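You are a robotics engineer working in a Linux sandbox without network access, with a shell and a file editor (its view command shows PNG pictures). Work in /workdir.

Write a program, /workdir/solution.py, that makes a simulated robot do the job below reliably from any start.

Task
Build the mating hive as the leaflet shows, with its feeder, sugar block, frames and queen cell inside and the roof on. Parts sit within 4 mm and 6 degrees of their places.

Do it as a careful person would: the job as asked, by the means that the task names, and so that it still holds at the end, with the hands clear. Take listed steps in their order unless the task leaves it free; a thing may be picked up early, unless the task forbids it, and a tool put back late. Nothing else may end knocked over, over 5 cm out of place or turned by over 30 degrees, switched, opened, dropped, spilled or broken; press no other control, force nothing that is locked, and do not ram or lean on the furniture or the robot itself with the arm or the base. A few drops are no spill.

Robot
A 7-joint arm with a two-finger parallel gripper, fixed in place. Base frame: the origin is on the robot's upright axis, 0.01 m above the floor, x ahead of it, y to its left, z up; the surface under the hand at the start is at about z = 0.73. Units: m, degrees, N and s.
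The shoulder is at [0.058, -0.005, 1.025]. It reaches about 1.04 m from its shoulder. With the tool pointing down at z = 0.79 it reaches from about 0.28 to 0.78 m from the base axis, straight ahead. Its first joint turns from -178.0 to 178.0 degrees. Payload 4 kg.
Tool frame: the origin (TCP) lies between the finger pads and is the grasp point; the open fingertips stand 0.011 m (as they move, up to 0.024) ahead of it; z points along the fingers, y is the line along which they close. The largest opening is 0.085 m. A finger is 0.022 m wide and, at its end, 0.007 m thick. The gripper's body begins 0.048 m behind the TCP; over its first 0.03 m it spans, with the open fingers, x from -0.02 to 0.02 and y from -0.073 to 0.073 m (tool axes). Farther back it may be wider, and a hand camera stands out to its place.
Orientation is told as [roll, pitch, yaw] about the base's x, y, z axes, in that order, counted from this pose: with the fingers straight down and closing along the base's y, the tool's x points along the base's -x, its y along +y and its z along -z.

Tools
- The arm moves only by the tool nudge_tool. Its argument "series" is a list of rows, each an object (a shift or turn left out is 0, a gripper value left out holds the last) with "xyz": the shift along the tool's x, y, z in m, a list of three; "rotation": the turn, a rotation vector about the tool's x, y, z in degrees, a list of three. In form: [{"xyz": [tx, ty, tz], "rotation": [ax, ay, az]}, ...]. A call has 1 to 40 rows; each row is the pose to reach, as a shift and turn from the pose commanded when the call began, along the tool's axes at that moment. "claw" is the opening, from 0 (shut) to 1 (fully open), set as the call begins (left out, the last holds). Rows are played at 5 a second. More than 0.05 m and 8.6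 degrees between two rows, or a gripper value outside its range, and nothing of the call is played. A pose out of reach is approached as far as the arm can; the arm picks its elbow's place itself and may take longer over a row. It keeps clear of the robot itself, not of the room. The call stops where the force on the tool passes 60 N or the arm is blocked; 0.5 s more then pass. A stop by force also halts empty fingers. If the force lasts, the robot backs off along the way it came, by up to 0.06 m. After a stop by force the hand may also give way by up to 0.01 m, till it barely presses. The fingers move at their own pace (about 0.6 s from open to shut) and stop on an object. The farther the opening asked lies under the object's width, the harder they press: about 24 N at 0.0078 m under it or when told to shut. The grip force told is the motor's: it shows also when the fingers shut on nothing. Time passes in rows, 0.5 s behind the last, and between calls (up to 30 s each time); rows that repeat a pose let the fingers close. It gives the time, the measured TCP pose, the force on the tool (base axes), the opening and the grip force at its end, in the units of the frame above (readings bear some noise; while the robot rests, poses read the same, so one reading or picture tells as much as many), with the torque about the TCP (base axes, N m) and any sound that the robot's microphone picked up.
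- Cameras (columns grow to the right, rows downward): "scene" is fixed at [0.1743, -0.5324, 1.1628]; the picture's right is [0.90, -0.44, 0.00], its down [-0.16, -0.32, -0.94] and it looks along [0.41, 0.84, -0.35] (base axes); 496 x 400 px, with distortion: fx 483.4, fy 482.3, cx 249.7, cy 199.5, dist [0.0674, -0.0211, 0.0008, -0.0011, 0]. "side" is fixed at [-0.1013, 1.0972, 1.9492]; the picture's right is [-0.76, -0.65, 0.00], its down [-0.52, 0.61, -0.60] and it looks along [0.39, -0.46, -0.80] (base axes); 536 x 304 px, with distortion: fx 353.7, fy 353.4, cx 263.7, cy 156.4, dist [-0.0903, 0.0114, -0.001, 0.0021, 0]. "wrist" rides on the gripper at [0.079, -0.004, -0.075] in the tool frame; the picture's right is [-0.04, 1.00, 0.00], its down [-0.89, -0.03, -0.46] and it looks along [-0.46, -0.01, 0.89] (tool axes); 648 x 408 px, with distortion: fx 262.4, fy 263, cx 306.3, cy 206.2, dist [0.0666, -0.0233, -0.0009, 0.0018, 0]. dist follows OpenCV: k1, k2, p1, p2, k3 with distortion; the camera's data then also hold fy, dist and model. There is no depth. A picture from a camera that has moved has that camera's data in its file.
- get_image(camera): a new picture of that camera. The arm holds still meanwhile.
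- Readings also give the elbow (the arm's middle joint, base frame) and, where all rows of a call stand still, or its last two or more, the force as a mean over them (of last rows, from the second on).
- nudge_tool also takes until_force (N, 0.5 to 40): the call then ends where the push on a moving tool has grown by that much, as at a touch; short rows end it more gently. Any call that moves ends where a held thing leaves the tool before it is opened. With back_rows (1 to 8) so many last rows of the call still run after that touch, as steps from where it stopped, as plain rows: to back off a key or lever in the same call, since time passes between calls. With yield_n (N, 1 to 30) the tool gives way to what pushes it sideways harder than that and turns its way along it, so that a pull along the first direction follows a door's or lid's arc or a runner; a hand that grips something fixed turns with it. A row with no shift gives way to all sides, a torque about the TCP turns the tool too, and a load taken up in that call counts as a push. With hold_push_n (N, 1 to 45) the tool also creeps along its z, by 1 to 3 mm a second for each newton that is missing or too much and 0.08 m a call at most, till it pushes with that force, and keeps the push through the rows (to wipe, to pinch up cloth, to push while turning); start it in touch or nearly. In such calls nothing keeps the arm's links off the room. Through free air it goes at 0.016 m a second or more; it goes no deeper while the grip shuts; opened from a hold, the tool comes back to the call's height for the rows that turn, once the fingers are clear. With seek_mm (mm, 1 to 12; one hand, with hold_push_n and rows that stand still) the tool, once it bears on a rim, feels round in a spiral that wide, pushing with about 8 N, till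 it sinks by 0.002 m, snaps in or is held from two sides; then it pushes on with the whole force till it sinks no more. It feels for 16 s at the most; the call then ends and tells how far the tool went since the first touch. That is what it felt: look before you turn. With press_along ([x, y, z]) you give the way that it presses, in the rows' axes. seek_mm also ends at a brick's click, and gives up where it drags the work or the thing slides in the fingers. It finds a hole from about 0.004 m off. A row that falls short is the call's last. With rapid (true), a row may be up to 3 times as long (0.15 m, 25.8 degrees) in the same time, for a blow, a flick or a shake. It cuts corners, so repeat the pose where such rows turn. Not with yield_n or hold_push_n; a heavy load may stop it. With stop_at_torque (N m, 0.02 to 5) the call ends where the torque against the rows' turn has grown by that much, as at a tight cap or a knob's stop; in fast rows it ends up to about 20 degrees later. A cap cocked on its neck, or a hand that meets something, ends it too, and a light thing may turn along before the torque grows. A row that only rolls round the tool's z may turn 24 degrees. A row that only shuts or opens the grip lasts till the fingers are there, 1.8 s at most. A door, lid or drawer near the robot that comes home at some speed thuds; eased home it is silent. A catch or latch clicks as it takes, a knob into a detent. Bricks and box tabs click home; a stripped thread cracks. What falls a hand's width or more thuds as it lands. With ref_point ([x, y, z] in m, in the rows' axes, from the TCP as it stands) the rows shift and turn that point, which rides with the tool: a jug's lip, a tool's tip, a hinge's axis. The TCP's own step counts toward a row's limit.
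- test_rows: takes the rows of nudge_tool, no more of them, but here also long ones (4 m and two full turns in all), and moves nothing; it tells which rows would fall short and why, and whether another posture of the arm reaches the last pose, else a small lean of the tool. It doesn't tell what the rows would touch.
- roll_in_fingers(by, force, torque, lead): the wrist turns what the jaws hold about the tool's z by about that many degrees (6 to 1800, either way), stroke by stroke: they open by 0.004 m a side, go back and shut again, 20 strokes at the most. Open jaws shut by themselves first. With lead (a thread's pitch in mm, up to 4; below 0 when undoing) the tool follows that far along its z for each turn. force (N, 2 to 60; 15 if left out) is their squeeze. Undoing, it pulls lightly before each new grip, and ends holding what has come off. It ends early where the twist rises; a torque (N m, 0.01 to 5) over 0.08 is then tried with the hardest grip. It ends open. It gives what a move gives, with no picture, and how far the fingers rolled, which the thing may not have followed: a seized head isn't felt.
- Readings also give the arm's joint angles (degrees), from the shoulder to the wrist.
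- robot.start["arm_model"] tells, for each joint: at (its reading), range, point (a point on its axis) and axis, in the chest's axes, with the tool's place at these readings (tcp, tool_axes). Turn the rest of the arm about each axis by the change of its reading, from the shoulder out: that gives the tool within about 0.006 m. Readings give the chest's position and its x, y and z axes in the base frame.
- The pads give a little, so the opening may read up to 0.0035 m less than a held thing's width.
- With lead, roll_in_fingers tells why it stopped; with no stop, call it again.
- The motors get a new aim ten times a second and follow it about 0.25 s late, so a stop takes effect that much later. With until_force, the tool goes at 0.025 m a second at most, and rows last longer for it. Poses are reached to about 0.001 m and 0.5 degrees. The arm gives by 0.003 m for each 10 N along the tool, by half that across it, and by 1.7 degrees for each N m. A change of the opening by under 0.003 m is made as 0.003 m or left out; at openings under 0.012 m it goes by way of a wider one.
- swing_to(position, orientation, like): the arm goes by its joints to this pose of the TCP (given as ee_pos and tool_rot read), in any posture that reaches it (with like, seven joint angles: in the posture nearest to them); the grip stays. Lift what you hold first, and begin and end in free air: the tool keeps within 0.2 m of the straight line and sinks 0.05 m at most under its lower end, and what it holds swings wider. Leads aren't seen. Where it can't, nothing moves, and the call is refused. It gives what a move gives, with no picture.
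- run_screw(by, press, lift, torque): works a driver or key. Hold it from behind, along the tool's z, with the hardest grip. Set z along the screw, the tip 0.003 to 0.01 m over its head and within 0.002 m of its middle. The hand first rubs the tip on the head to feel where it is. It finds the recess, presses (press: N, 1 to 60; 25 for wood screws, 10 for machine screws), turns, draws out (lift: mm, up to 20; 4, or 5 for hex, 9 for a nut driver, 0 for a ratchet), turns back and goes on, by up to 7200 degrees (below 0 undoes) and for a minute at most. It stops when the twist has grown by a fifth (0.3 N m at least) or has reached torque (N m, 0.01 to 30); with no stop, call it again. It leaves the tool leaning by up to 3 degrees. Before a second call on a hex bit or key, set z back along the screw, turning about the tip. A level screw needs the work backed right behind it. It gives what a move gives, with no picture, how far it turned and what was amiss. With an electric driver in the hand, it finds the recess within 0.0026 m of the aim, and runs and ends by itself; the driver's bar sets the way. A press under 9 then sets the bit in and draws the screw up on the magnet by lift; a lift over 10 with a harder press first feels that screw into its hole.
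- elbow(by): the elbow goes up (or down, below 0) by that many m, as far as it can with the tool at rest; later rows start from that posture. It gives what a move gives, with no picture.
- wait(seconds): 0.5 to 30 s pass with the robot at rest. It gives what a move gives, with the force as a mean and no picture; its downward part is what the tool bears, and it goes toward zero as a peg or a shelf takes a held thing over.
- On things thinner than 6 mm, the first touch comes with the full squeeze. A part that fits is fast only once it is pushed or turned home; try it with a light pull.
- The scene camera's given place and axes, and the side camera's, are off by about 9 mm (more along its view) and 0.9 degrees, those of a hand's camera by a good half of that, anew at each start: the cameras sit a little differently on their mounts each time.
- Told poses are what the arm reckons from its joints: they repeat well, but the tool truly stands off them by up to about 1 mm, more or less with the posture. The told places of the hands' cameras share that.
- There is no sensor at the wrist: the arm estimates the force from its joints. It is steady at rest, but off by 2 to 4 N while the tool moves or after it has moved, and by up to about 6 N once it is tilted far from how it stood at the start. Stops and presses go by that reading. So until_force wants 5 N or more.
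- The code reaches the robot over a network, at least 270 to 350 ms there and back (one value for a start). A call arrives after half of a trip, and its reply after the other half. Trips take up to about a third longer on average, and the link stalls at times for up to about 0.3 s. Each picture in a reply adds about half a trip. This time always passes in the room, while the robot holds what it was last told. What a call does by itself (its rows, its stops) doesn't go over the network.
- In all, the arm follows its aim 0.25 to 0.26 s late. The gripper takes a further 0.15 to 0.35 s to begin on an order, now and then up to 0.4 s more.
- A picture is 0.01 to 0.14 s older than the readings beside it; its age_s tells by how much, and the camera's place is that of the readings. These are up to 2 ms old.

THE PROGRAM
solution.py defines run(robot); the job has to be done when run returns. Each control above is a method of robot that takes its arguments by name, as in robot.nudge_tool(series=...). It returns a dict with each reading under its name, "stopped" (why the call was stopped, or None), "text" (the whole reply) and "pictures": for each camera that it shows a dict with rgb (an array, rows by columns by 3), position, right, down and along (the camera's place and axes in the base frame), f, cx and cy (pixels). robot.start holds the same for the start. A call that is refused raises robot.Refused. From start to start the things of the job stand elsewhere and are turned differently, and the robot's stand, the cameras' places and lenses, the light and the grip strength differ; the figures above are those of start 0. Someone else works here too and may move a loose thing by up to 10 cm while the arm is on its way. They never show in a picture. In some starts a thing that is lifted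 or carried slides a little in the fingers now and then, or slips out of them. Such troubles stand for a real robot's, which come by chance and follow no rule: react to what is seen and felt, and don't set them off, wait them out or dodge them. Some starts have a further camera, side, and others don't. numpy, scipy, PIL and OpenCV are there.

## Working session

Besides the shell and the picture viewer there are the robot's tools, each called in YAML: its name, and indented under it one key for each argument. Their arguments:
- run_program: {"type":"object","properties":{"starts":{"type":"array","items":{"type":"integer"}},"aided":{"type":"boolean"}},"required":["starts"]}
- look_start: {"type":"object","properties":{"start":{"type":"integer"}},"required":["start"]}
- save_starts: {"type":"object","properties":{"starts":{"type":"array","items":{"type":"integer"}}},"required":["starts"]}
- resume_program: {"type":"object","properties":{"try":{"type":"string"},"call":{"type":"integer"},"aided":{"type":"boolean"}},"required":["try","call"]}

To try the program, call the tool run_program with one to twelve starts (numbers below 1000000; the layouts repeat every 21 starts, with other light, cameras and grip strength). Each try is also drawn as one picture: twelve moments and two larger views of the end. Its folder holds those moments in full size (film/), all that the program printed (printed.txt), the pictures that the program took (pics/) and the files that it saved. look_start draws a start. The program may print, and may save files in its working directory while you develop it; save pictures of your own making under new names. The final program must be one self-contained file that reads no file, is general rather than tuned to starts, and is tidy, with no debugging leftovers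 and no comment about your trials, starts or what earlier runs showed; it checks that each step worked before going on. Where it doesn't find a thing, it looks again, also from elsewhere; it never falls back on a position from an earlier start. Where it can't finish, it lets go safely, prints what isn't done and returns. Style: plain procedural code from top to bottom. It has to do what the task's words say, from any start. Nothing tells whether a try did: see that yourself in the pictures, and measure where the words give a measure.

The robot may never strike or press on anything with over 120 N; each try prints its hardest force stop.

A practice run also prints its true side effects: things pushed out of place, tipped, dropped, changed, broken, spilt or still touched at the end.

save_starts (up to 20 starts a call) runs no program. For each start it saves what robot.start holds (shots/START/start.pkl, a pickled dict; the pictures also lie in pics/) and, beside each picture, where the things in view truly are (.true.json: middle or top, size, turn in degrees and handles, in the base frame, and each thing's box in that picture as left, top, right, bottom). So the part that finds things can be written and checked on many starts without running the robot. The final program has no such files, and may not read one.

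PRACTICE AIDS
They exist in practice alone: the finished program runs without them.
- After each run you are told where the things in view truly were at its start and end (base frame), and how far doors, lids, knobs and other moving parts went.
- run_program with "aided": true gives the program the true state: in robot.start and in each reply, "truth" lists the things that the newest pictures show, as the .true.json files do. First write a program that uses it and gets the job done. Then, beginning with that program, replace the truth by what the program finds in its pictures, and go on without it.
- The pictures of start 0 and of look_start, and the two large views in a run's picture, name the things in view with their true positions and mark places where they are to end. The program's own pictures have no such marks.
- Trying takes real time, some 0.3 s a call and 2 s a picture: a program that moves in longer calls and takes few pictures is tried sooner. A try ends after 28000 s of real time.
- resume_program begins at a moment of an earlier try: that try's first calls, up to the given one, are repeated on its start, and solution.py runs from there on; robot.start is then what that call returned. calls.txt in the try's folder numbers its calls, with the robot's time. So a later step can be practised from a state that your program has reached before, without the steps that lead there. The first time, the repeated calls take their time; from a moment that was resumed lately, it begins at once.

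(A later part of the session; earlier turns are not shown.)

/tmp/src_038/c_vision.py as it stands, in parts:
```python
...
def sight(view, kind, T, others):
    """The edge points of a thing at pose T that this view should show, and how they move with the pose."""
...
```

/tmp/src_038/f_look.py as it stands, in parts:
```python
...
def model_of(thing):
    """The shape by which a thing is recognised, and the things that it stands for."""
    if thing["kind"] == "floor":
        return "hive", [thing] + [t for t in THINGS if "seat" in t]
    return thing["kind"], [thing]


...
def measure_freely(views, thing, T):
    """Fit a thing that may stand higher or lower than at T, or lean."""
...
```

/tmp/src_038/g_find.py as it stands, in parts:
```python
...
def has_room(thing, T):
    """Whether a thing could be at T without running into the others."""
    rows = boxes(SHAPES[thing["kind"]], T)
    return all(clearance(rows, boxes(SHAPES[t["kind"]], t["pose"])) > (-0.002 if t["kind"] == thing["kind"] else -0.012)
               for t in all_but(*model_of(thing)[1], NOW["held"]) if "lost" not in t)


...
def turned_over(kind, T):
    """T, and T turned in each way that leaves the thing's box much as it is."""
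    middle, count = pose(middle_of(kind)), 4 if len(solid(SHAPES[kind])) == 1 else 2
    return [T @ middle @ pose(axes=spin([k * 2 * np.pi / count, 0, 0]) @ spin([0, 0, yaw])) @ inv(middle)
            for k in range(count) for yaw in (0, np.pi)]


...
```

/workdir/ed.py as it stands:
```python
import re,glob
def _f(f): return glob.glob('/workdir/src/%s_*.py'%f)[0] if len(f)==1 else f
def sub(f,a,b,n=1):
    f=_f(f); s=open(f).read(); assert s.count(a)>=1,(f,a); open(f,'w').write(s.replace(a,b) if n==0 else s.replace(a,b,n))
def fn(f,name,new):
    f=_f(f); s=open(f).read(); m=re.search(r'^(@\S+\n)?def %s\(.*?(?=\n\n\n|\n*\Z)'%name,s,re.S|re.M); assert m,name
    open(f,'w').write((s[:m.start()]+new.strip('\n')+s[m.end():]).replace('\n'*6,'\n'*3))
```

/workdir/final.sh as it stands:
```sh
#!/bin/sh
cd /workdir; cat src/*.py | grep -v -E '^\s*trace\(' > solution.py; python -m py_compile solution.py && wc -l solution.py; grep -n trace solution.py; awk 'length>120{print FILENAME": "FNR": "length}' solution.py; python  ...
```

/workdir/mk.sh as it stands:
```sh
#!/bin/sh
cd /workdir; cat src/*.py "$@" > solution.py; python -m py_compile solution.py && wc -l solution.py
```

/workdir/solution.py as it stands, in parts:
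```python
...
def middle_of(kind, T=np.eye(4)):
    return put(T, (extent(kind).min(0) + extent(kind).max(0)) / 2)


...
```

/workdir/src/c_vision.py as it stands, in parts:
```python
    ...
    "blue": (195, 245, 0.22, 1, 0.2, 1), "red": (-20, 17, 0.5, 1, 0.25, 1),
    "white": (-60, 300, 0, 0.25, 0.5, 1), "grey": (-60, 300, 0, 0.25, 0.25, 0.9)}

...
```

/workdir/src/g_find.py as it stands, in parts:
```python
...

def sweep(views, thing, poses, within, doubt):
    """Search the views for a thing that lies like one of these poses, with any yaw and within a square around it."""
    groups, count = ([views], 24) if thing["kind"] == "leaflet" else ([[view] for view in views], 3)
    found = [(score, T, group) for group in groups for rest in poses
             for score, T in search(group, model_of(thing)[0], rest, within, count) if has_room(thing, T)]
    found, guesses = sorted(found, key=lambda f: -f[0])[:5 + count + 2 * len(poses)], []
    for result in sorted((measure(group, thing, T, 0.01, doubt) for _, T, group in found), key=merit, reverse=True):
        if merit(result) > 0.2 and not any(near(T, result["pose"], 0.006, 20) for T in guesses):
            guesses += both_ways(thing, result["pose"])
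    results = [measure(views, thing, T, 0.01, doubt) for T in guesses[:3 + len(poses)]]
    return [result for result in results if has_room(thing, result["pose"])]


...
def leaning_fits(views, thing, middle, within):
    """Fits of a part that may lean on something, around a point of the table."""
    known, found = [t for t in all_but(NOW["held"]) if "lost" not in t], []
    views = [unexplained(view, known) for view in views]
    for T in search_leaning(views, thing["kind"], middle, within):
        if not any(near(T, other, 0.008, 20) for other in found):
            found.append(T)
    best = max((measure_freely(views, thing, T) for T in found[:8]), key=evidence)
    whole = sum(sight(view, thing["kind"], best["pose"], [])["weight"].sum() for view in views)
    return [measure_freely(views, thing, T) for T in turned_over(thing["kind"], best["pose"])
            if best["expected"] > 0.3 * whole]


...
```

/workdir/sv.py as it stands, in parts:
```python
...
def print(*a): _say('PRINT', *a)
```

```bash
cd /workdir; cat > /tmp/e.py <<'EOF'
from ed import *
sub('g','''def sweep(views, thing, poses, within, doubt):''','''def share_seen(views, thing, result):
    """How much of a fit's outline the other things leave in sight."""
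    whole = sum(sight(view, model_of(thing)[0], result["pose"], [])["weight"].sum() for view in views)
    return result["expected"] / (whole + 1)


def sweep(views, thing, poses, within, doubt):''')
sub('g','''    return [result for result in results if has_room(thing, result["pose"])]
''','''    return [dict(result, support=result["support"] * min(1, share_seen(views, thing, result) / 0.45))
            for result in results if has_room(thing, result["pose"])]
''')
sub('g','''    whole = sum(sight(view, thing["kind"], best["pose"], [])["weight"].sum() for view in views)
    return [measure_freely(views, thing, T) for T in turned_over(thing["kind"], best["pose"])
            if best["expected"] > 0.3 * whole]
''','''    if share_seen(views, thing, best) < 0.3:
        return []
    return [measure_freely(views, thing, T) for T in turned_over(thing["kind"], best["pose"])]
''')
sub('c','"white": (-60, 300, 0, 0.25, 0.5, 1)','"white": (-60, 300, 0, 0.3, 0.45, 1)')
EOF
python - < /tmp/e.py; ./mk.sh dev.py; (python rp.py runs/038_start166 > /tmp/r1.txt &  python rp.py runs/038_start169 > /tmp/r2.txt; wait); cat /tmp/r1.txt /tmp/r2.txt | cut -c1-170
```

```text
2056 solution.py
roof | [ 714. -395.  747.] 0.96/660/0.91 m0.90 | [   2. -780.  746.] 0.28/226/0.81 m0.24 | [ 521. -570.  744.] 0.14/597/0.67 m0.11
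cover | [ 483. -423.  746.] 0.91/857/0.98 m0.89 | [ 483. -423.  746.] 0.76/841/0.94 m0.72 | [ 104. -640.  746.] 0.26/438/0.78 m0.22
leaflet | [ 994. -141.  879.] 0.95/678/0.98 m0.93 | [ 979. -251.  877.] 0.71/619/0.76 m0.60 | [1157. -200.  879.] 0.61/272/0.92 m0.57
full stand | [756. 206. 746.] 0.83/3757/0.95 m0.80 | [730. 208. 745.] 0.46/3917/0.72 m0.38 | [720. 208. 745.] 0.44/3977/0.65 m0.34
side wall | [816. 203. 754.] 0.87/289/0.99 m0.84 | [861. 201. 754.] 0.83/348/0.99 m0.80 | [861. 201. 754.] 0.82/348/0.99 m0.80
side wall | [861. 201. 754.] 0.85/327/0.99 m0.83 | [861. 201. 754.] 0.85/328/0.99 m0.82 | [861. 201. 754.] 0.63/320/0.85 m0.56
entrance wall | [711. 309. 754.] 0.84/121/1.00 m0.79 | [711. 309. 754.] 0.84/121/1.00 m0.79 | [711. 309. 754.] 0.84/121/1.00 m0.79
end wall | [707. 229. 754.] 0.86/155/0.72 m0.68 | [707. 229. 754.] 0.86/155/0.71 m0.67 | [707. 229. 754.] 0.85/154/0.69 m0.66
feeder | [598. -65. 746.] 0.91/693/0.96 m0.88 | [726. -13. 761.] 0.18/870/0.69 m0.15 | [ 546. -264.  746.] 0.26/480/0.27 m0.14
sugar block | [565.  94. 745.] 0.99/343/1.00 m0.96 | [717. -20. 768.] 0.27/549/0.03 m0.11 | [ 146. -645.  746.] 0.21/172/0.55 m0.15
plug block | [ 547. -261.  746.] 0.88/337/0.53 m0.61 | [ 107. -678.  746.] 0.28/176/0.81 m0.24 | [  98. -677.  746.] 0.27/175/0.80 m0.23
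bung | [ 546. -279.  774.] 0.65/148/1.00 m0.62 | [652. 200. 762.] 0.45/151/0.97 m0.42 | [626. 210. 763.] 0.37/204/0.89 m0.34
queen cell | [ 453. -259.  745.] 0.70/130/1.00 m0.66 | [ 746. -133.  841.] 0.09/400/0.03 m0.04
[]
roof | [ 685. -320.  733.] 0.95/895/0.99 m0.94 | [ 685. -320.  733.] 0.95/895/0.99 m0.94 | [ 497. -489.  732.] 0.21/564/0.54 m0.15
cover | [ 464. -305.  732.] 0.83/879/1.00 m0.82 | [ 464. -305.  732.] 0.69/855/0.95 m0.66 | [652. -17. 732.] 0.33/468/0.99 m0.33
leaflet | [932.  -8. 866.] 0.78/744/0.95 m0.74 | [935. 101. 867.] 0.50/729/0.71 m0.41 | [ 929. -100.  862.] 0.50/684/0.73 m0.41
full stand | [680. 282. 733.] 0.76/5104/0.95 m0.74 | [658. 291. 733.] 0.40/5134/0.71 m0.33 | [638. 298. 733.] 0.39/5091/0.72 m0.32
side wall | [736. 261. 741.] 0.85/571/1.00 m0.83 | [736. 261. 741.] 0.85/571/1.00 m0.83 | [778. 245. 741.] 0.76/480/0.96 m0.73
side wall | [778. 245. 741.] 0.80/447/0.96 m0.77 | [778. 245. 741.] 0.80/447/0.96 m0.77 | [778. 245. 741.] 0.80/447/0.96 m0.77
entrance wall | [640. 318. 741.] 0.87/206/0.92 m0.79 | [640. 318. 741.] 0.87/206/0.92 m0.79 | [640. 318. 741.] 0.87/207/0.91 m0.79
end wall | [668. 393. 742.] 0.88/126/0.87 m0.77 | [668. 393. 742.] 0.88/126/0.87 m0.77 | [668. 393. 742.] 0.88/126/0.87 m0.77
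feeder | [ 432. -117.  733.] 0.90/352/0.82 m0.79 | [ 432. -117.  733.] 0.90/352/0.81 m0.78 | [720.  34. 748.] 0.26/799/0.57 m0.19
sugar block | [498. 152. 732.] 0.89/289/0.99 m0.86 | [197. 270. 733.] 0.31/35/1.00 m0.25 | [722.  45. 752.] 0.20/463/0.11 m0.09
plug block | [428.  31. 733.] 0.88/214/0.90 m0.80 | [409.  52. 732.] 0.53/209/0.90 m0.48 | [501. 234. 733.] 0.21/189/0.25 m0.11
bung | [428.  13. 761.] 0.74/128/1.00 m0.70 | [723.  47. 761.] 0.16/480/0.86 m0.15 | [ 501. -275.  763.] 0.20/278/0.48 m0.13
queen cell | [389.  96. 733.] 0.59/132/1.00 m0.56 | [630. -48. 827.] 0.12/454/0.03 m0.05
[]
```

```bash
cd /workdir; ./final.sh; python un.py; cp solution.py /tmp/solution_039.py; rm -rf /tmp/src_039; cp -r src /tmp/src_039; grep -c trace solution.py
```

```text
1954 solution.py
python3.13: No module named pyflakes
unused global run
['right', 'down', 'cx', 'cy', 'joint angles', 'text', 'scene']
kw orientation; kw indexing; kw default; kw return_inverse; kw like; kw reverse; kw rcond; kw camera; kw until_force; kw axis; kw degrees; kw rotation; kw distance_upper_bound; kw out; kw series; kw key; kw output_type; kw claw; 0
```

run_program:
  starts: [176,177,178,179,180,181,182,183,184,185,186,187]

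```text
start 176: the program ran to its end; ended at 971 s after 445 calls; force stops 0; side effects: none; picture: runs/040_start176/film.png
truly, at the start (base frame, m): hive floor middle [0.561, 0.195, 0.801], turned -163.0 degrees; notched hive wall middle [0.643, 0.463, 0.798], turned 96.0 degrees; notched hive wall middle [0.688, 0.467, 0.798], turned 96.0 degrees; entrance wall middle [0.523, 0.55, 0.798], turned 97.0 degrees; end wall middle [0.532, 0.471, 0.798], turned -84.0 degrees; comb frame middle [0.528, 0.511, 0.791], turned 96.0 degrees; comb frame middle [0.536, 0.431, 0.791], turned -84.0 degrees; comb frame middle [0.545, 0.352, 0.791], turned 96.0 degrees; queen excluder middle [0.54, 0.391, 0.791], turned 96.0 degrees; hive feeder middle [0.397, 0.075, 0.769], turned -3.0 degrees; sugar block middle [0.431, 0.314, 0.776], turned -166.0 degrees; inner cover middle [0.482, -0.285, 0.751], turned -87.0 degrees; queen cell middle [0.422, -0.15, 0.761], turned -37.0 degrees; feed hole bung middle [0.442, -0.044, 0.778], turned -93.0 degrees; hive roof middle [0.671, -0.14, 0.772], turned -69.0 degrees; hive parts stand middle [0.584, 0.456, 0.755], turned -84.0 degrees
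truly, at the end (base frame, m): hive floor middle [0.561, 0.195, 0.801], turned -163.0 degrees; notched hive wall middle [0.529, 0.247, 0.806], turned -163.0 degrees; notched hive wall middle [0.563, 0.132, 0.806], turned -163.0 degrees; entrance wall middle [0.647, 0.221, 0.806], turned -163.0 degrees; end wall middle [0.446, 0.16, 0.806], turned 17.0 degrees; comb frame middle [0.549, 0.191, 0.811], turned -163.0 degrees; comb frame middle [0.618, 0.211, 0.811], turned 17.0 degrees; comb frame middle [0.583, 0.201, 0.811], turned -164.0 degrees; queen excluder middle [0.519, 0.181, 0.811], turned -163.0 degrees; hive feeder middle [0.473, 0.168, 0.785], turned 17.0 degrees; sugar block middle [0.473, 0.169, 0.796], turned 17.0 degrees; inner cover middle [0.546, 0.19, 0.867], turned -164.0 degrees; queen cell middle [0.601, 0.206, 0.855], turned 130.0 degrees; feed hole bung middle [0.477, 0.17, 0.866], turned 133.0 degrees; hive roof middle [0.546, 0.19, 0.88], turned -164.0 degrees; plug block middle [0.458, -0.053, 0.757], turned 152.0 degrees
The hive is built.

start 177: the program ran to its end; ended at 1020 s after 442 calls; force stops 0; side effects: none; picture: runs/040_start177/film.png
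truly, at the start (base frame, m): hive floor middle [0.678, 0.019, 0.808], turned -78.0 degrees; notched hive wall middle [0.644, 0.316, 0.805], turned 100.0 degrees; notched hive wall middle [0.688, 0.323, 0.805], turned 100.0 degrees; entrance wall middle [0.532, 0.316, 0.805], turned 100.0 degrees; end wall middle [0.518, 0.395, 0.805], turned -79.0 degrees; comb frame middle [0.525, 0.356, 0.798], turned -81.0 degrees; comb frame middle [0.539, 0.277, 0.798], turned 100.0 degrees; comb frame middle [0.552, 0.198, 0.798], turned 100.0 degrees; queen excluder middle [0.546, 0.238, 0.798], turned 100.0 degrees; hive feeder middle [0.824, -0.113, 0.776], turned -25.0 degrees; sugar block middle [0.482, 0.09, 0.783], turned -22.0 degrees; inner cover middle [0.583, -0.353, 0.758], turned -49.0 degrees; queen cell middle [0.546, -0.125, 0.768], turned -175.0 degrees; feed hole bung middle [0.505, -0.079, 0.785], turned -168.0 degrees; hive roof middle [0.827, -0.271, 0.779], turned -179.0 degrees; plug block middle [0.507, -0.061, 0.764], turned -97.0 degrees
truly, at the end (base frame, m): hive floor middle [0.678, 0.02, 0.808], turned -78.0 degrees; notched hive wall middle [0.74, 0.017, 0.813], turned -78.0 degrees; notched hive wall middle [0.622, -0.008, 0.813], turned -78.0 degrees; entrance wall middle [0.658, 0.107, 0.813], turned 102.0 degrees; end wall middle [0.704, -0.098, 0.813], turned -78.0 degrees; comb frame middle [0.665, 0.078, 0.818], turned -78.0 degrees; comb frame middle [0.672, 0.043, 0.818], turned 103.0 degrees; comb frame middle [0.68, 0.008, 0.818], turned 102.0 degrees; queen excluder middle [0.687, -0.023, 0.818], turned 102.0 degrees; hive feeder middle [0.698, -0.069, 0.792], turned -78.0 degrees; sugar block middle [0.697, -0.069, 0.803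], turned -77.0 degrees; inner cover middle [0.681, 0.005, 0.874], turned -78.0 degrees; queen cell middle [0.669, 0.061, 0.862], turned -73.0 degrees; feed hole bung middle [0.697, -0.065, 0.873], turned 115.0 degrees; hive roof middle [0.681, 0.005, 0.887], turned 102.0 degrees; plug block middle [0.507, -0.061, 0.764], turned -97.0 degrees
The hive is built.

start 178: the program ran to its end; ended at 1173 s after 495 calls; force stops 0; side effects: none; picture: runs/040_start178/film.png
truly, at the start (base frame, m): hive floor middle [0.686, -0.102, 0.797], turned -101.0 degrees; notched hive wall middle [0.714, 0.239, 0.794], turned 78.0 degrees; notched hive wall middle [0.78, 0.216, 0.794], turned 80.0 degrees; entrance wall middle [0.645, 0.343, 0.794], turned -100.0 degrees; end wall middle [0.631, 0.264, 0.794], turned -100.0 degrees; comb frame middle [0.638, 0.304, 0.788], turned 80.0 degrees; comb frame middle [0.624, 0.225, 0.788], turned 80.0 degrees; comb frame middle [0.609, 0.146, 0.788], turned 80.0 degrees; queen excluder middle [0.616, 0.186, 0.788], turned 79.0 degrees; hive feeder middle [0.49, 0.09, 0.765], turned -14.0 degrees; sugar block middle [0.557, -0.006, 0.772], turned -1.0 degrees; inner cover middle [0.559, -0.391, 0.747], turned 76.0 degrees; queen cell middle [0.82, -0.099, 0.757], turned -29.0 degrees; feed hole bung middle [0.529, -0.196, 0.774], turned -80.0 degrees; hive roof middle [0.816, -0.464, 0.769], turned -134.0 degrees; plug block middle [0.537, -0.18, 0.753], turned -117.0 degrees
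truly, at the end (base frame, m): hive floor middle [0.686, -0.102, 0.797], turned -101.0 degrees; notched hive wall middle [0.742, -0.13, 0.802], turned -101.0 degrees; notched hive wall middle [0.624, -0.107, 0.802], turned -101.0 degrees; entrance wall middle [0.703, -0.015, 0.802], turned -101.0 degrees; end wall middle [0.663, -0.221, 0.802], turned -101.0 degrees; comb frame middle [0.697, -0.044, 0.808], turned 79.0 degrees; comb frame middle [0.683, -0.115, 0.808], turned 79.0 degrees; comb frame middle [0.69, -0.081, 0.808], turned 79.0 degrees; queen excluder middle [0.678, -0.146, 0.808], turned 79.0 degrees; hive feeder middle [0.669, -0.192, 0.781], turned -101.0 degrees; sugar block middle [0.669, -0.192, 0.792], turned -101.0 degrees; inner cover middle [0.684, -0.118, 0.863], turned -101.0 degrees; queen cell middle [0.695, -0.062, 0.851], turned -11.0 degrees; feed hole bung middle [0.67, -0.189, 0.862], turned 180.0 degrees; hive roof middle [0.682, -0.119, 0.877], turned -101.0 degrees; plug block middle [0.537, -0.18, 0.753], turned -117.0 degrees
sugar block: stopped in row 13: the held thing left the tool; the commanded pose is now the measured one; trying again
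The hive is built.

start 179: the program ran to its end; ended at 1148 s after 519 calls; force stops 0; side effects: none; picture: runs/040_start179/film.png
truly, at the start (base frame, m): hive floor middle [0.77, 0.056, 0.796], turned -177.0 degrees; notched hive wall middle [0.672, 0.388, 0.793], turned 98.0 degrees; notched hive wall middle [0.717, 0.395, 0.793], turned 98.0 degrees; entrance wall middle [0.549, 0.472, 0.793], turned 98.0 degrees; end wall middle [0.561, 0.393, 0.793], turned 98.0 degrees; comb frame middle [0.555, 0.432, 0.787], turned 98.0 degrees; comb frame middle [0.566, 0.353, 0.787], turned 98.0 degrees; comb frame middle [0.578, 0.274, 0.787], turned 98.0 degrees; queen excluder middle [0.572, 0.313, 0.787], turned 98.0 degrees; hive feeder middle [0.714, -0.108, 0.764], turned -70.0 degrees; sugar block middle [0.574, -0.072, 0.771], turned 16.0 degrees; inner cover middle [0.608, -0.318, 0.746], turned -89.0 degrees; queen cell middle [0.486, -0.018, 0.756], turned 16.0 degrees; feed hole bung middle [0.552, 0.086, 0.773], turned 122.0 degrees; hive roof middle [0.811, -0.367, 0.767], turned 105.0 degrees; plug block middle [0.534, 0.087, 0.752], turned -3.0 degrees
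truly, at the end (base frame, m): hive floor middle [0.74, 0.051, 0.796], turned 159.0 degrees; notched hive wall middle [0.746, 0.113, 0.801], turned 159.0 degrees; notched hive wall middle [0.704, 0.0, 0.801], turned 159.0 degrees; entrance wall middle [0.823, 0.02, 0.801], turned -21.0 degrees; end wall middle [0.627, 0.093, 0.801], turned -21.0 degrees; comb frame middle [0.796, 0.031, 0.807], turned 159.0 degrees; comb frame middle [0.729, 0.055, 0.807], turned 159.0 degrees; comb frame middle [0.762, 0.043, 0.807], turned 159.0 degrees; queen excluder middle [0.699, 0.067, 0.807], turned 160.0 degrees; hive feeder middle [0.655, 0.083, 0.78], turned -20.0 degrees; sugar block middle [0.656, 0.083, 0.791], turned 160.0 degrees; inner cover middle [0.725, 0.056, 0.862], turned 159.0 degrees; queen cell middle [0.779, 0.036, 0.85], turned 116.0 degrees; feed hole bung middle [0.659, 0.081, 0.861], turned -79.0 degrees; hive roof middle [0.725, 0.055, 0.875], turned 159.0 degrees; plug block middle [0.534, 0.087, 0.752], turned -3.0 degrees
roof: the way to the roof isn't as it was; trying again
roof: something had been moved; trying again
The hive is built.

start 180: the program ran to its end; ended at 1006 s after 453 calls; force stops 0; side effects: none; picture: runs/040_start180/film.png
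truly, at the start (base frame, m): hive floor middle [0.658, 0.107, 0.798], turned 118.0 degrees; notched hive wall middle [0.601, 0.477, 0.794], turned 102.0 degrees; notched hive wall middle [0.645, 0.486, 0.794], turned 102.0 degrees; entrance wall middle [0.473, 0.553, 0.794], turned -78.0 degrees; end wall middle [0.489, 0.474, 0.794], turned -78.0 degrees; comb frame middle [0.481, 0.513, 0.788], turned 102.0 degrees; comb frame middle [0.497, 0.435, 0.788], turned 102.0 degrees; comb frame middle [0.514, 0.357, 0.788], turned 102.0 degrees; queen excluder middle [0.506, 0.396, 0.788], turned 102.0 degrees; hive feeder middle [0.394, 0.189, 0.765], turned 159.0 degrees; sugar block middle [0.482, 0.042, 0.772], turned 11.0 degrees; inner cover middle [0.52, -0.194, 0.747], turned -78.0 degrees; queen cell middle [0.441, -0.047, 0.757], turned -96.0 degrees; feed hole bung middle [0.35, 0.3, 0.774], turned -175.0 degrees; hive roof middle [0.784, -0.223, 0.769], turned -26.0 degrees; plug block middle [0.341, 0.316, 0.753], turned -59.0 degrees
truly, at the end (base frame, m): hive floor middle [0.658, 0.107, 0.798], turned 118.0 degrees; notched hive wall middle [0.704, 0.149, 0.802], turned 118.0 degrees; notched hive wall middle [0.598, 0.092, 0.802], turned 118.0 degrees; entrance wall middle [0.7, 0.028, 0.802], turned -62.0 degrees; end wall middle [0.6, 0.214, 0.802], turned -62.0 degrees; comb frame middle [0.687, 0.055, 0.808], turned 118.0 degrees; comb frame middle [0.67, 0.086, 0.808], turned 118.0 degrees; comb frame middle [0.653, 0.117, 0.808], turned 118.0 degrees; queen excluder middle [0.638, 0.146, 0.808], turned 118.0 degrees; hive feeder middle [0.615, 0.187, 0.781], turned 118.0 degrees; sugar block middle [0.614, 0.187, 0.792], turned 118.0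 degrees; inner cover middle [0.65, 0.12, 0.864], turned 118.0 degrees; queen cell middle [0.678, 0.07, 0.851], turned -98.0 degrees; feed hole bung middle [0.617, 0.184, 0.863], turned -57.0 degrees; hive roof middle [0.651, 0.121, 0.877], turned -62.0 degrees; leaflet middle [0.907, 0.204, 0.869], turned -77.0 degrees
The hive is built.

start 181: the program ran to its end; ended at 1127 s after 515 calls; force stops 0; side effects: none; picture: runs/040_start181/film.png
truly, at the start (base frame, m): hive floor middle [0.629, 0.121, 0.794], turned -83.0 degrees; notched hive wall middle [0.61, 0.477, 0.791], turned 105.0 degrees; notched hive wall middle [0.654, 0.488, 0.791], turned 105.0 degrees; entrance wall middle [0.499, 0.469, 0.791], turned 105.0 degrees; end wall middle [0.479, 0.546, 0.791], turned 105.0 degrees; comb frame middle [0.489, 0.507, 0.785], turned 105.0 degrees; comb frame middle [0.509, 0.43, 0.785], turned 105.0 degrees; comb frame middle [0.529, 0.352, 0.785], turned 105.0 degrees; queen excluder middle [0.519, 0.391, 0.785], turned 105.0 degrees; hive feeder middle [0.787, 0.089, 0.762], turned 12.0 degrees; sugar block middle [0.446, 0.153, 0.769], turned -176.0 degrees; inner cover middle [0.647, -0.34, 0.744], turned 122.0 degrees; queen cell middle [0.515, -0.139, 0.754], turned -26.0 degrees; feed hole bung middle [0.508, -0.07, 0.771], turned -65.0 degrees; hive roof middle [0.928, -0.199, 0.766], turned -35.0 degrees; plug block middle [0.509, -0.052, 0.75], turned -93.0 degrees
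truly, at the end (base frame, m): hive floor middle [0.629, 0.121, 0.794], turned -83.0 degrees; notched hive wall middle [0.691, 0.111, 0.799], turned -83.0 degrees; notched hive wall middle [0.572, 0.098, 0.799], turned -83.0 degrees; entrance wall middle [0.618, 0.209, 0.799], turned 97.0 degrees; end wall middle [0.644, 0.0, 0.799], turned 97.0 degrees; comb frame middle [0.623, 0.179, 0.805], turned 97.0 degrees; comb frame middle [0.626, 0.144, 0.805], turned 96.0 degrees; comb frame middle [0.631, 0.108, 0.805], turned 97.0 degrees; queen excluder middle [0.635, 0.077, 0.805], turned 97.0 degrees; hive feeder middle [0.64, 0.029, 0.778], turned -83.0 degrees; sugar block middle [0.64, 0.029, 0.789], turned 97.0 degrees; inner cover middle [0.631, 0.105, 0.86], turned -83.0 degrees; queen cell middle [0.625, 0.161, 0.848], turned -49.0 degrees; feed hole bung middle [0.64, 0.033, 0.859], turned -88.0 degrees; hive roof middle [0.632, 0.104, 0.874], turned 97.0 degrees; plug block middle [0.509, -0.052, 0.75], turned -93.0 degrees
The hive is built.

start 182: the program ran to its end; ended at 1187 s after 511 calls; force stops 0; side effects: none; picture: runs/040_start182/film.png
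truly, at the start (base frame, m): hive floor middle [0.617, -0.24, 0.801], turned 169.0 degrees; notched hive wall middle [0.721, -0.005, 0.797], turned 80.0 degrees; notched hive wall middle [0.767, -0.001, 0.797], turned 79.0 degrees; entrance wall middle [0.634, 0.126, 0.797], turned 79.0 degrees; end wall middle [0.619, 0.048, 0.797], turned 79.0 degrees; comb frame middle [0.626, 0.087, 0.791], turned 79.0 degrees; comb frame middle [0.611, 0.008, 0.791], turned 79.0 degrees; comb frame middle [0.596, -0.07, 0.791], turned 79.0 degrees; queen excluder middle [0.604, -0.031, 0.791], turned 79.0 degrees; hive feeder middle [0.41, 0.008, 0.768], turned 42.0 degrees; sugar block middle [0.413, -0.109, 0.775], turned 76.0 degrees; inner cover middle [0.493, -0.524, 0.75], turned -91.0 degrees; queen cell middle [0.379, -0.2, 0.76], turned 73.0 degrees; feed hole bung middle [0.434, -0.232, 0.777], turned 70.0 degrees; hive roof middle [0.683, -0.532, 0.772], turned 80.0 degrees; plug block middle [0.437, -0.214, 0.756], turned -99.0 degrees
truly, at the end (base frame, m): hive floor middle [0.617, -0.241, 0.801], turned 169.0 degrees; notched hive wall middle [0.591, -0.297, 0.805], turned 169.0 degrees; notched hive wall middle [0.613, -0.18, 0.805], turned 169.0 degrees; entrance wall middle [0.705, -0.257, 0.805], turned -11.0 degrees; end wall middle [0.499, -0.219, 0.805], turned 169.0 degrees; comb frame middle [0.675, -0.253, 0.811], turned -11.0 degrees; comb frame middle [0.606, -0.239, 0.811], turned -11.0 degrees; comb frame middle [0.64, -0.246, 0.811], turned -11.0 degrees; queen excluder middle [0.574, -0.235, 0.811], turned 169.0 degrees; hive feeder middle [0.527, -0.224, 0.784], turned 169.0 degrees; sugar block middle [0.528, -0.224, 0.795], turned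 170.0 degrees; inner cover middle [0.602, -0.239, 0.867], turned 169.0 degrees; queen cell middle [0.659, -0.249, 0.854], turned -88.0 degrees; feed hole bung middle [0.532, -0.225, 0.866], turned -61.0 degrees; hive roof middle [0.603, -0.239, 0.88], turned 169.0 degrees; hive parts stand middle [0.664, 0.019, 0.754], turned -101.0 degrees
bung: the bung doesn't sit right between the fingers; trying again
bung: the bung doesn't sit right between the fingers; trying again
The hive is built.

start 183: the program ran to its end; ended at 1151 s after 502 calls; force stops 0; side effects: none; picture: runs/040_start183/film.png
truly, at the start (base frame, m): hive floor middle [0.75, -0.137, 0.793], turned 83.0 degrees; notched hive wall middle [0.805, 0.191, 0.789], turned 89.0 degrees; notched hive wall middle [0.85, 0.18, 0.789], turned 89.0 degrees; entrance wall middle [0.696, 0.282, 0.789], turned 89.0 degrees; end wall middle [0.706, 0.202, 0.789], turned 89.0 degrees; comb frame middle [0.696, 0.242, 0.783], turned 89.0 degrees; comb frame middle [0.695, 0.162, 0.783], turned 89.0 degrees; comb frame middle [0.694, 0.082, 0.783], turned 89.0 degrees; queen excluder middle [0.694, 0.122, 0.783], turned -93.0 degrees; hive feeder middle [0.548, -0.123, 0.76], turned 147.0 degrees; sugar block middle [0.54, 0.212, 0.767], turned -21.0 degrees; inner cover middle [0.487, -0.44, 0.742], turned -111.0 degrees; queen cell middle [0.544, 0.013, 0.752], turned -66.0 degrees; feed hole bung middle [0.477, -0.212, 0.769], turned -72.0 degrees; hive roof middle [0.735, -0.403, 0.764], turned -17.0 degrees
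truly, at the end (base frame, m): hive floor middle [0.75, -0.137, 0.793], turned 83.0 degrees; notched hive wall middle [0.812, -0.128, 0.797], turned 83.0 degrees; notched hive wall middle [0.692, -0.113, 0.797], turned 83.0 degrees; entrance wall middle [0.74, -0.225, 0.797], turned 83.0 degrees; end wall middle [0.765, -0.016, 0.797], turned 83.0 degrees; comb frame middle [0.744, -0.196, 0.803], turned 83.0 degrees; comb frame middle [0.749, -0.159, 0.803], turned 83.0 degrees; comb frame middle [0.753, -0.124, 0.803], turned 83.0 degrees; queen excluder middle [0.756, -0.093, 0.803], turned -97.0 degrees; hive feeder middle [0.761, -0.046, 0.776], turned 83.0 degrees; sugar block middle [0.762, -0.045, 0.787], turned -97.0 degrees; inner cover middle [0.752, -0.12, 0.859], turned 83.0 degrees; queen cell middle [0.746, -0.176, 0.846], turned -42.0 degrees; feed hole bung middle [0.761, -0.048, 0.858], turned -168.0 degrees; hive roof middle [0.751, -0.119, 0.872], turned -97.0 degrees; hive parts stand middle [0.745, 0.182, 0.746], turned -91.0 degrees
sugar block: the way to the sugar block isn't as it was; trying again
sugar block: something had been moved; trying again
cover: stopped in row 6: the held thing left the tool; the commanded pose is now the measured one; trying again
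The hive is built.

start 184: the program ran to its end; ended at 1058 s after 475 calls; force stops 0; side effects: none; picture: runs/040_start184/film.png
truly, at the start (base frame, m): hive floor middle [0.628, -0.073, 0.803], turned -68.0 degrees; notched hive wall middle [0.577, 0.243, 0.8], turned 95.0 degrees; notched hive wall middle [0.622, 0.248, 0.8], turned 95.0 degrees; entrance wall middle [0.466, 0.253, 0.8], turned 95.0 degrees; end wall middle [0.459, 0.332, 0.8], turned -85.0 degrees; comb frame middle [0.462, 0.293, 0.794], turned 95.0 degrees; comb frame middle [0.47, 0.213, 0.794], turned 95.0 degrees; comb frame middle [0.477, 0.133, 0.794], turned 95.0 degrees; queen excluder middle [0.474, 0.173, 0.794], turned -86.0 degrees; hive feeder middle [0.763, -0.007, 0.771], turned -132.0 degrees; sugar block middle [0.484, -0.18, 0.778], turned -5.0 degrees; inner cover middle [0.584, -0.472, 0.753], turned -78.0 degrees; queen cell middle [0.847, -0.18, 0.763], turned -112.0 degrees; feed hole bung middle [0.745, 0.112, 0.78], turned -112.0 degrees; hive roof middle [0.751, -0.433, 0.774], turned -84.0 degrees
truly, at the end (base frame, m): hive floor middle [0.573, -0.041, 0.803], turned -73.0 degrees; notched hive wall middle [0.52, -0.073, 0.808], turned -73.0 degrees; notched hive wall middle [0.636, -0.038, 0.808], turned -73.0 degrees; entrance wall middle [0.547, 0.044, 0.808], turned 107.0 degrees; end wall middle [0.609, -0.157, 0.808], turned -73.0 degrees; comb frame middle [0.556, 0.016, 0.814], turned 107.0 degrees; comb frame middle [0.567, -0.018, 0.814], turned 108.0 degrees; comb frame middle [0.576, -0.052, 0.814], turned 107.0 degrees; queen excluder middle [0.586, -0.082, 0.814], turned -73.0 degrees; hive feeder middle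 [0.6, -0.129, 0.787], turned -72.0 degrees; sugar block middle [0.601, -0.128, 0.798], turned -73.0 degrees; inner cover middle [0.578, -0.056, 0.869], turned -73.0 degrees; queen cell middle [0.56, -0.001, 0.857], turned 174.0 degrees; feed hole bung middle [0.6, -0.125, 0.868], turned 176.0 degrees; hive roof middle [0.578, -0.056, 0.883], turned -73.0 degrees; plug block middle [0.758, 0.124, 0.759], turned -134.0 degrees
feeder: something had been moved; trying again
The hive is built.

start 185: the program ran to its end; ended at 992 s after 445 calls; force stops 0; side effects: none; picture: runs/040_start185/film.png
truly, at the start (base frame, m): hive floor middle [0.578, -0.234, 0.809], turned -111.0 degrees; notched hive wall middle [0.686, 0.109, 0.806], turned 93.0 degrees; notched hive wall middle [0.731, 0.112, 0.806], turned 93.0 degrees; entrance wall middle [0.572, 0.204, 0.806], turned -87.0 degrees; end wall middle [0.576, 0.124, 0.806], turned -87.0 degrees; comb frame middle [0.574, 0.164, 0.799], turned 93.0 degrees; comb frame middle [0.577, 0.084, 0.799], turned 93.0 degrees; comb frame middle [0.581, 0.004, 0.799], turned 93.0 degrees; queen excluder middle [0.579, 0.044, 0.799], turned -86.0 degrees; hive feeder middle [0.454, -0.17, 0.777], turned 141.0 degrees; sugar block middle [0.728, -0.294, 0.784], turned -128.0 degrees; inner cover middle [0.388, -0.444, 0.759], turned -113.0 degrees; queen cell middle [0.494, -0.088, 0.769], turned 101.0 degrees; feed hole bung middle [0.431, -0.038, 0.786], turned 152.0 degrees; hive roof middle [0.573, -0.537, 0.78], turned -110.0 degrees; plug block middle [0.428, -0.056, 0.765], turned 78.0 degrees
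truly, at the end (base frame, m): hive floor middle [0.578, -0.234, 0.809], turned -111.0 degrees; notched hive wall middle [0.629, -0.27, 0.814], turned -111.0 degrees; notched hive wall middle [0.517, -0.227, 0.814], turned -111.0 degrees; entrance wall middle [0.61, -0.151, 0.814], turned -111.0 degrees; end wall middle [0.534, -0.346, 0.814], turned -111.0 degrees; comb frame middle [0.6, -0.178, 0.819], turned 69.0 degrees; comb frame middle [0.587, -0.211, 0.819], turned 69.0 degrees; comb frame middle [0.574, -0.245, 0.819], turned 69.0 degrees; queen excluder middle [0.563, -0.275, 0.819], turned -111.0 degrees; hive feeder middle [0.545, -0.319, 0.793], turned -111.0 degrees; sugar block middle [0.545, -0.319, 0.804], turned -111.0 degrees; inner cover middle [0.573, -0.249, 0.875], turned -111.0 degrees; queen cell middle [0.594, -0.195, 0.863], turned 19.0 degrees; feed hole bung middle [0.547, -0.316, 0.874], turned 40.0 degrees; hive roof middle [0.572, -0.249, 0.888], turned -111.0 degrees; plug block middle [0.428, -0.056, 0.765], turned 78.0 degrees
The hive is built.

start 186: the program ran to its end; ended at 983 s after 443 calls; force stops 0; side effects: none; picture: runs/040_start186/film.png
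truly, at the start (base frame, m): hive floor middle [0.644, 0.052, 0.808], turned -166.0 degrees; notched hive wall middle [0.658, 0.451, 0.805], turned 107.0 degrees; notched hive wall middle [0.725, 0.46, 0.805], turned 109.0 degrees; entrance wall middle [0.536, 0.503, 0.805], turned 109.0 degrees; end wall middle [0.572, 0.43, 0.805], turned -71.0 degrees; comb frame middle [0.559, 0.468, 0.799], turned 109.0 degrees; comb frame middle [0.585, 0.392, 0.799], turned 109.0 degrees; comb frame middle [0.61, 0.316, 0.799], turned 109.0 degrees; queen excluder middle [0.598, 0.354, 0.799], turned 108.0 degrees; hive feeder middle [0.417, -0.005, 0.776], turned 178.0 degrees; sugar block middle [0.381, 0.268, 0.783], turned 8.0 degrees; inner cover middle [0.497, -0.211, 0.758], turned 109.0 degrees; queen cell middle [0.594, -0.097, 0.768], turned 47.0 degrees; feed hole bung middle [0.412, 0.177, 0.785], turned -75.0 degrees; hive roof middle [0.694, -0.228, 0.779], turned -93.0 degrees; plug block middle [0.422, 0.162, 0.764], turned 123.0 degrees
truly, at the end (base frame, m): hive floor middle [0.644, 0.052, 0.808], turned -166.0 degrees; notched hive wall middle [0.644, -0.01, 0.813], turned -166.0 degrees; notched hive wall middle [0.614, 0.106, 0.813], turned -165.0 degrees; entrance wall middle [0.731, 0.075, 0.813], turned 14.0 degrees; end wall middle [0.527, 0.023, 0.813], turned -166.0 degrees; comb frame middle [0.633, 0.049, 0.819], turned 15.0 degrees; comb frame middle [0.667, 0.058, 0.819], turned -165.0 degrees; comb frame middle [0.702, 0.066, 0.819], turned 15.0 degrees; queen excluder middle [0.601, 0.042, 0.819], turned -165.0 degrees; hive feeder middle [0.556, 0.029, 0.792], turned -166.0 degrees; sugar block middle [0.556, 0.029, 0.803], turned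 -166.0 degrees; inner cover middle [0.628, 0.048, 0.874], turned -166.0 degrees; queen cell middle [0.684, 0.062, 0.862], turned 0.0 degrees; feed hole bung middle [0.559, 0.031, 0.873], turned 119.0 degrees; hive roof middle [0.628, 0.049, 0.887], turned -166.0 degrees; plug block middle [0.422, 0.162, 0.764], turned 123.0 degrees
The hive is built.

start 187: the program ran to its end; ended at 1185 s after 522 calls; force stops 0; side effects: none; picture: runs/040_start187/film.png
truly, at the start (base frame, m): hive floor middle [0.74, -0.093, 0.807], turned 99.0 degrees; notched hive wall middle [0.815, 0.205, 0.804], turned 87.0 degrees; notched hive wall middle [0.86, 0.203, 0.804], turned 87.0 degrees; entrance wall middle [0.71, 0.31, 0.804], turned 87.0 degrees; end wall middle [0.706, 0.231, 0.804], turned 87.0 degrees; comb frame middle [0.708, 0.271, 0.798], turned 87.0 degrees; comb frame middle [0.704, 0.191, 0.798], turned 87.0 degrees; comb frame middle [0.7, 0.111, 0.798], turned 87.0 degrees; queen excluder middle [0.702, 0.151, 0.798], turned 87.0 degrees; hive feeder middle [0.597, -0.063, 0.775], turned -39.0 degrees; sugar block middle [0.564, 0.095, 0.782], turned -70.0 degrees; inner cover middle [0.483, -0.421, 0.757], turned -99.0 degrees; queen cell middle [0.453, -0.257, 0.767], turned -64.0 degrees; feed hole bung middle [0.546, -0.277, 0.784], turned 21.0 degrees; hive roof middle [0.714, -0.393, 0.778], turned -83.0 degrees; plug block middle [0.547, -0.259, 0.763], turned -92.0 degrees
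truly, at the end (base frame, m): hive floor middle [0.738, -0.088, 0.807], turned 97.0 degrees; notched hive wall middle [0.795, -0.064, 0.812], turned 97.0 degrees; notched hive wall middle [0.676, -0.079, 0.812], turned 97.0 degrees; entrance wall middle [0.749, -0.177, 0.812], turned 97.0 degrees; end wall middle [0.723, 0.032, 0.812], turned 97.0 degrees; comb frame middle [0.745, -0.146, 0.818], turned 97.0 degrees; comb frame middle [0.741, -0.11, 0.818], turned 97.0 degrees; comb frame middle [0.736, -0.075, 0.818], turned 97.0 degrees; queen excluder middle [0.733, -0.043, 0.818], turned 97.0 degrees; hive feeder middle [0.726, 0.003, 0.791], turned 97.0 degrees; sugar block middle [0.726, 0.003, 0.802], turned -83.0 degrees; inner cover middle [0.736, -0.073, 0.873], turned 97.0 degrees; queen cell middle [0.743, -0.129, 0.861], turned -27.0 degrees; feed hole bung middle [0.728, -0.001, 0.872], turned -65.0 degrees; hive roof middle [0.735, -0.072, 0.886], turned -83.0 degrees; hive parts stand middle [0.755, 0.208, 0.761], turned -93.0 degrees
feeder: stopped in row 8: the held thing left the tool; the commanded pose is now the measured one; trying again
feeder: the feeder can't be placed with this grip; trying again
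feeder: the feeder can't be placed with this grip; trying again
The hive is built.
```

```bash
cd /workdir; ls runs/040_start187; cmp solution.py /tmp/solution_039.py && echo same; cat runs/040_start187/printed.txt | cut -c1-200; cat sm.sh
```

```text
calls.txt
film
film.png
pics
printed.txt
solution.py
same
feeder: stopped in row 8: the held thing left the tool; the commanded pose is now the measured one; trying again
feeder: the feeder can't be placed with this grip; trying again
feeder: the feeder can't be placed with this grip; trying again
The hive is built.
#!/bin/sh
# short account of the steps that needed more than one go
for d in "$@"; do echo "$d:"; awk '/PLAN/{k=substr($4,3,3); s=s " <" k ($0~/PARK/?"P":"") ($0~/SLIDE/?"S":"") ">"; n++} /lowered/{s=s " " $5 ($6=="STOP"?"!":""); n++} /SLID /{s=s " s"} /PRINT/{s=s " T"; n++} /SOUGHT/{s=s " SK"} /neighbour/{s=s " NB"; n++} /PLACED/{if(n>3) print "  " $1, s; s=""; n=0} END{if(n>1) print "  END", s}' $d/trace.txt | cut -c1-260; done
```

View /workdir/runs/040_start187/film.png

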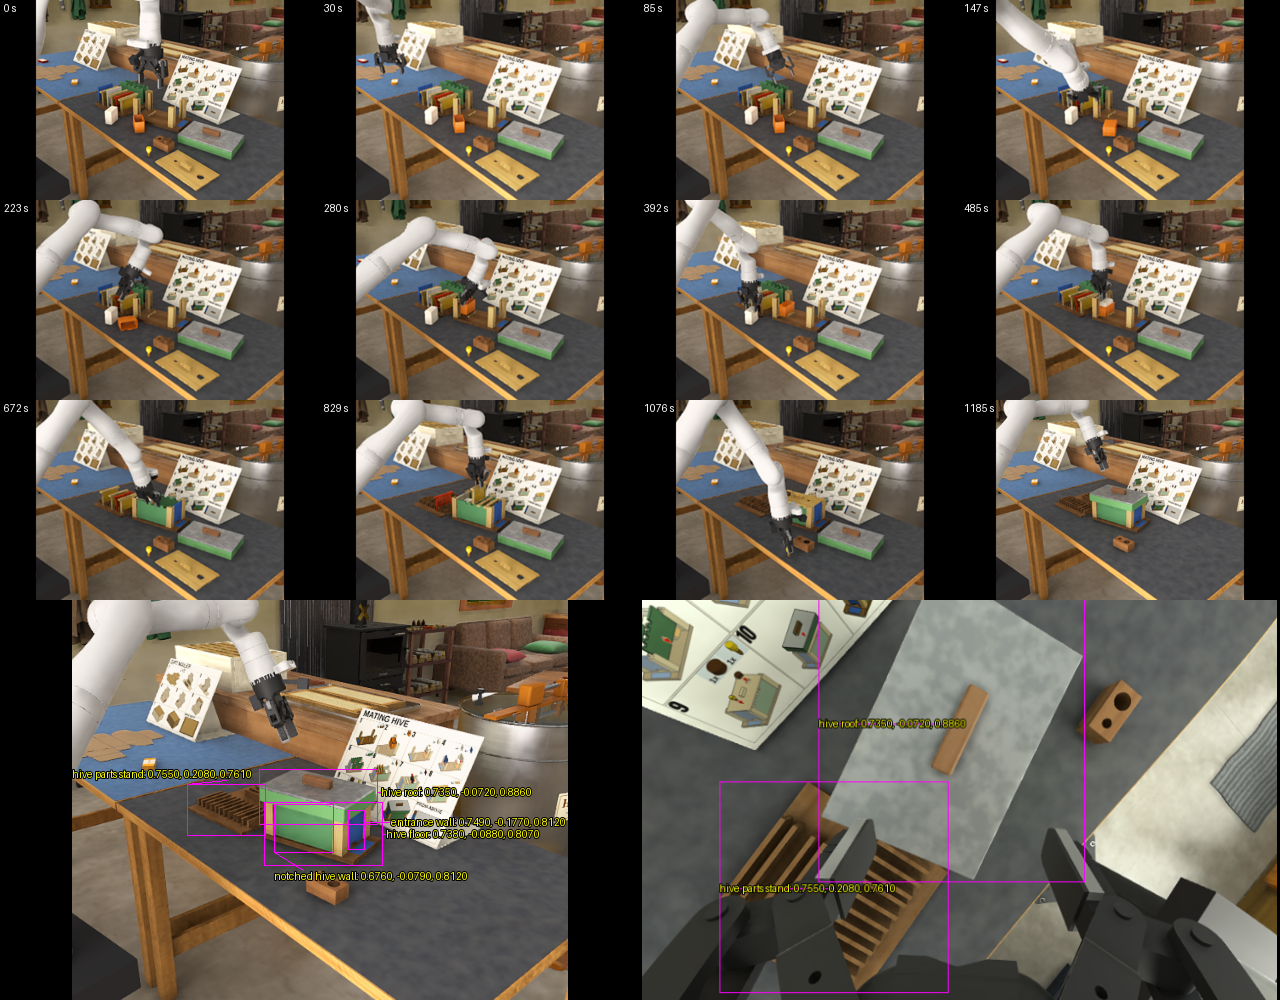

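```bash
cd /workdir; cat > /tmp/chk.py <<'EOF'
import numpy as np, sys
sys.path.insert(0,'/workdir')
import solution as S
# order: floor, side, side, entrance, end, frame x3, excluder, feeder, sugar, cover, cell, bung, roof
D={
176:"561 195 801 -163;529 247 806 -163;563 132 806 -163;647 221 806 -163;446 160 806 17;549 191 811 -163;618 211 811 17;583 201 811 -164;519 181 811 -163;473 168 785 17;473 169 796 17;546 190 867 -164;601 206 855 130;477 170 866 133;546 190 880 -164",
177:"678 20 808 -78;740 17 813 -78;622 -8 813 -78;658 107 813 102;704 -98 813 -78;665 78 818 -78;672 43 818 103;680 8 818 102;687 -23 818 102;698 -69 792 -78;697 -69 803 -77;681 5 874 -78;669 61 862 -73;697 -65 873 115;681 5 887 102",
178:"686 -102 797 -101;742 -130 802 -101;624 -107 802 -101;703 -15 802 -101;663 -221 802 -101;697 -44 808 79;683 -115 808 79;690 -81 808 79;678 -146 808 79;669 -192 781 -101;669 -192 792 -101;684 -118 863 -101;695 -62 851 -11;670 -189 862 180;682 -119 877 -101",
179:"740 51 796 159;746 113 801 159;704 0 801 159;823 20 801 -21;627 93 801 -21;796 31 807 159;729 55 807 159;762 43 807 159;699 67 807 160;655 83 780 -20;656 83 791 160;725 56 862 159;779 36 850 116;659 81 861 -79;725 55 875 159",
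180:"658 107 798 118;704 149 802 118;598 92 802 118;700 28 802 -62;600 214 802 -62;687 55 808 118;670 86 808 118;653 117 808 118;638 146 808 118;615 187 781 118;614 187 792 118;650 120 864 118;678 70 851 -98;617 184 863 -57;651 121 877 -62",
181:"629 121 794 -83;691 111 799 -83;572 98 799 -83;618 209 799 97;644 0 799 97;623 179 805 97;626 144 805 96;631 108 805 97;635 77 805 97;640 29 778 -83;640 29 789 97;631 105 860 -83;625 161 848 -49;640 33 859 -88;632 104 874 97",
182:"617 -241 801 169;591 -297 805 169;613 -180 805 169;705 -257 805 -11;499 -219 805 169;675 -253 811 -11;606 -239 811 -11;640 -246 811 -11;574 -235 811 169;527 -224 784 169;528 -224 795 170;602 -239 867 169;659 -249 854 -88;532 -225 866 -61;603 -239 880 169",
183:"750 -137 793 83;812 -128 797 83;692 -113 797 83;740 -225 797 83;765 -16 797 83;744 -196 803 83;749 -159 803 83;753 -124 803 83;756 -93 803 -97;761 -46 776 83;762 -45 787 -97;752 -120 859 83;746 -176 846 -42;761 -48 858 -168;751 -119 872 -97",
184:"573 -41 803 -73;520 -73 808 -73;636 -38 808 -73;547 44 808 107;609 -157 808 -73;556 16 814 107;567 -18 814 108;576 -52 814 107;586 -82 814 -73;600 -129 787 -72;601 -128 798 -73;578 -56 869 -73;560 -1 857 174;600 -125 868 176;578 -56 883 -73",
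185:"578 -234 809 -111;629 -270 814 -111;517 -227 814 -111;610 -151 814 -111;534 -346 814 -111;600 -178 819 69;587 -211 819 69;574 -245 819 69;563 -275 819 -111;545 -319 793 -111;545 -319 804 -111;573 -249 875 -111;594 -195 863 19;547 -316 874 40;572 -249 888 -111",
186:"644 52 808 -166;644 -10 813 -166;614 106 813 -165;731 75 813 14;527 23 813 -166;633 49 819 15;667 58 819 -165;702 66 819 15;601 42 819 -165;556 29 792 -166;556 29 803 -166;628 48 874 -166;684 62 862 0;559 31 873 119;628 49 887 -166",
187:"738 -88 807 97;795 -64 812 97;676 -79 812 97;749 -177 812 97;723 32 812 97;745 -146 818 97;741 -110 818 97;736 -75 818 97;733 -43 818 97;726 3 791 97;726 3 802 -83;736 -73 873 97;743 -129 861 -27;728 -1 872 -65;735 -72 886 -83"}
K=["side wall","side wall","entrance wall","end wall","frame","frame","frame","excluder","feeder","sugar block","cover","queen cell","bung","roof"]
R=[]
for s,t in D.items():
    a=np.array([[float(x) for x in p.split()] for p in t.split(';')]); f=a[0]; c,sn=np.cos(np.radians(f[3])),np.sin(np.radians(f[3]))
    d=a[1:]-f; r=np.c_[d[:,0]*c+d[:,1]*sn,-d[:,0]*sn+d[:,1]*c,d[:,2],(d[:,3]+90)%180-90]
    r[:2]=r[:2][np.argsort(r[:2,1])]; r[4:7]=r[4:7][np.argsort(r[4:7,0])]; r[11:13,3]=0; R.append(r)
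R=np.array(R); M=np.median(R,0); M[2:,1]=0; M[:2,1]=[-60,60]
for k,m in zip(K,M): print(k,m[:3].round(1))
for s,r in zip(D,R):
    e=np.linalg.norm((r-M)[:,:3],axis=1); print(s,'worst %.1f mm (%s), turn %.0f deg'%(e.max(),K[e.argmax()],abs(r[:,3]).max()))
print('floor middle',S.middle_of('floor')*1e3)
for st in S.STEPS: print(st)
EOF
python /tmp/chk.py
```

```text
side wall [ 15.8 -60.    5. ]
side wall [15.7 60.   5. ]
entrance wall [-89.1   0.    5. ]
end wall [120.9   0.    5. ]
frame [-59.4   0.   10.5]
frame [-23.5   0.   10.5]
frame [11.9  0.  10.5]
excluder [44.1  0.  10.5]
feeder [ 91.6   0.  -16. ]
sugar block [91.3  0.  -5. ]
cover [15.8  0.  66. ]
queen cell [-41.6   0.   54. ]
bung [87.6  0.  65. ]
roof [16.  0. 79.]
176 worst 1.5 mm (frame), turn 1 deg
177 worst 1.5 mm (entrance wall), turn 1 deg
178 worst 2.2 mm (frame), turn 0 deg
179 worst 1.7 mm (roof), turn 1 deg
180 worst 1.6 mm (sugar block), turn 0 deg
181 worst 1.8 mm (roof), turn 1 deg
182 worst 2.5 mm (excluder), turn 1 deg
183 worst 2.7 mm (queen cell), turn 0 deg
184 worst 1.4 mm (bung), turn 1 deg
185 worst 1.3 mm (frame), turn 0 deg
186 worst 1.5 mm (entrance wall), turn 1 deg
187 worst 1.4 mm (excluder), turn 0 deg
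floor middle [-15.75   0.    61.  ]
('feeder', 75.5, 0, 16)
('sugar block', 75.5, 0, 20)
('end wall', 104.85, 0, 16)
('entrance wall', -104.85, 0, 16)
('side wall', 0, 59.95, 16)
('side wall', 0, -59.95, 16)
('frame', -74.8, 0, 28.1)
('frame', -38.8, 0, 28.1)
('frame', -2.9, 0, 28.1)
('excluder', 28.0, 0, 28.1)
('cover', 0, 0, 116)
('bung', 71.8, 0, 116.4)
('queen cell', -57.2, 0, 94.5)
('roof', 0, 0, 108.4)
```

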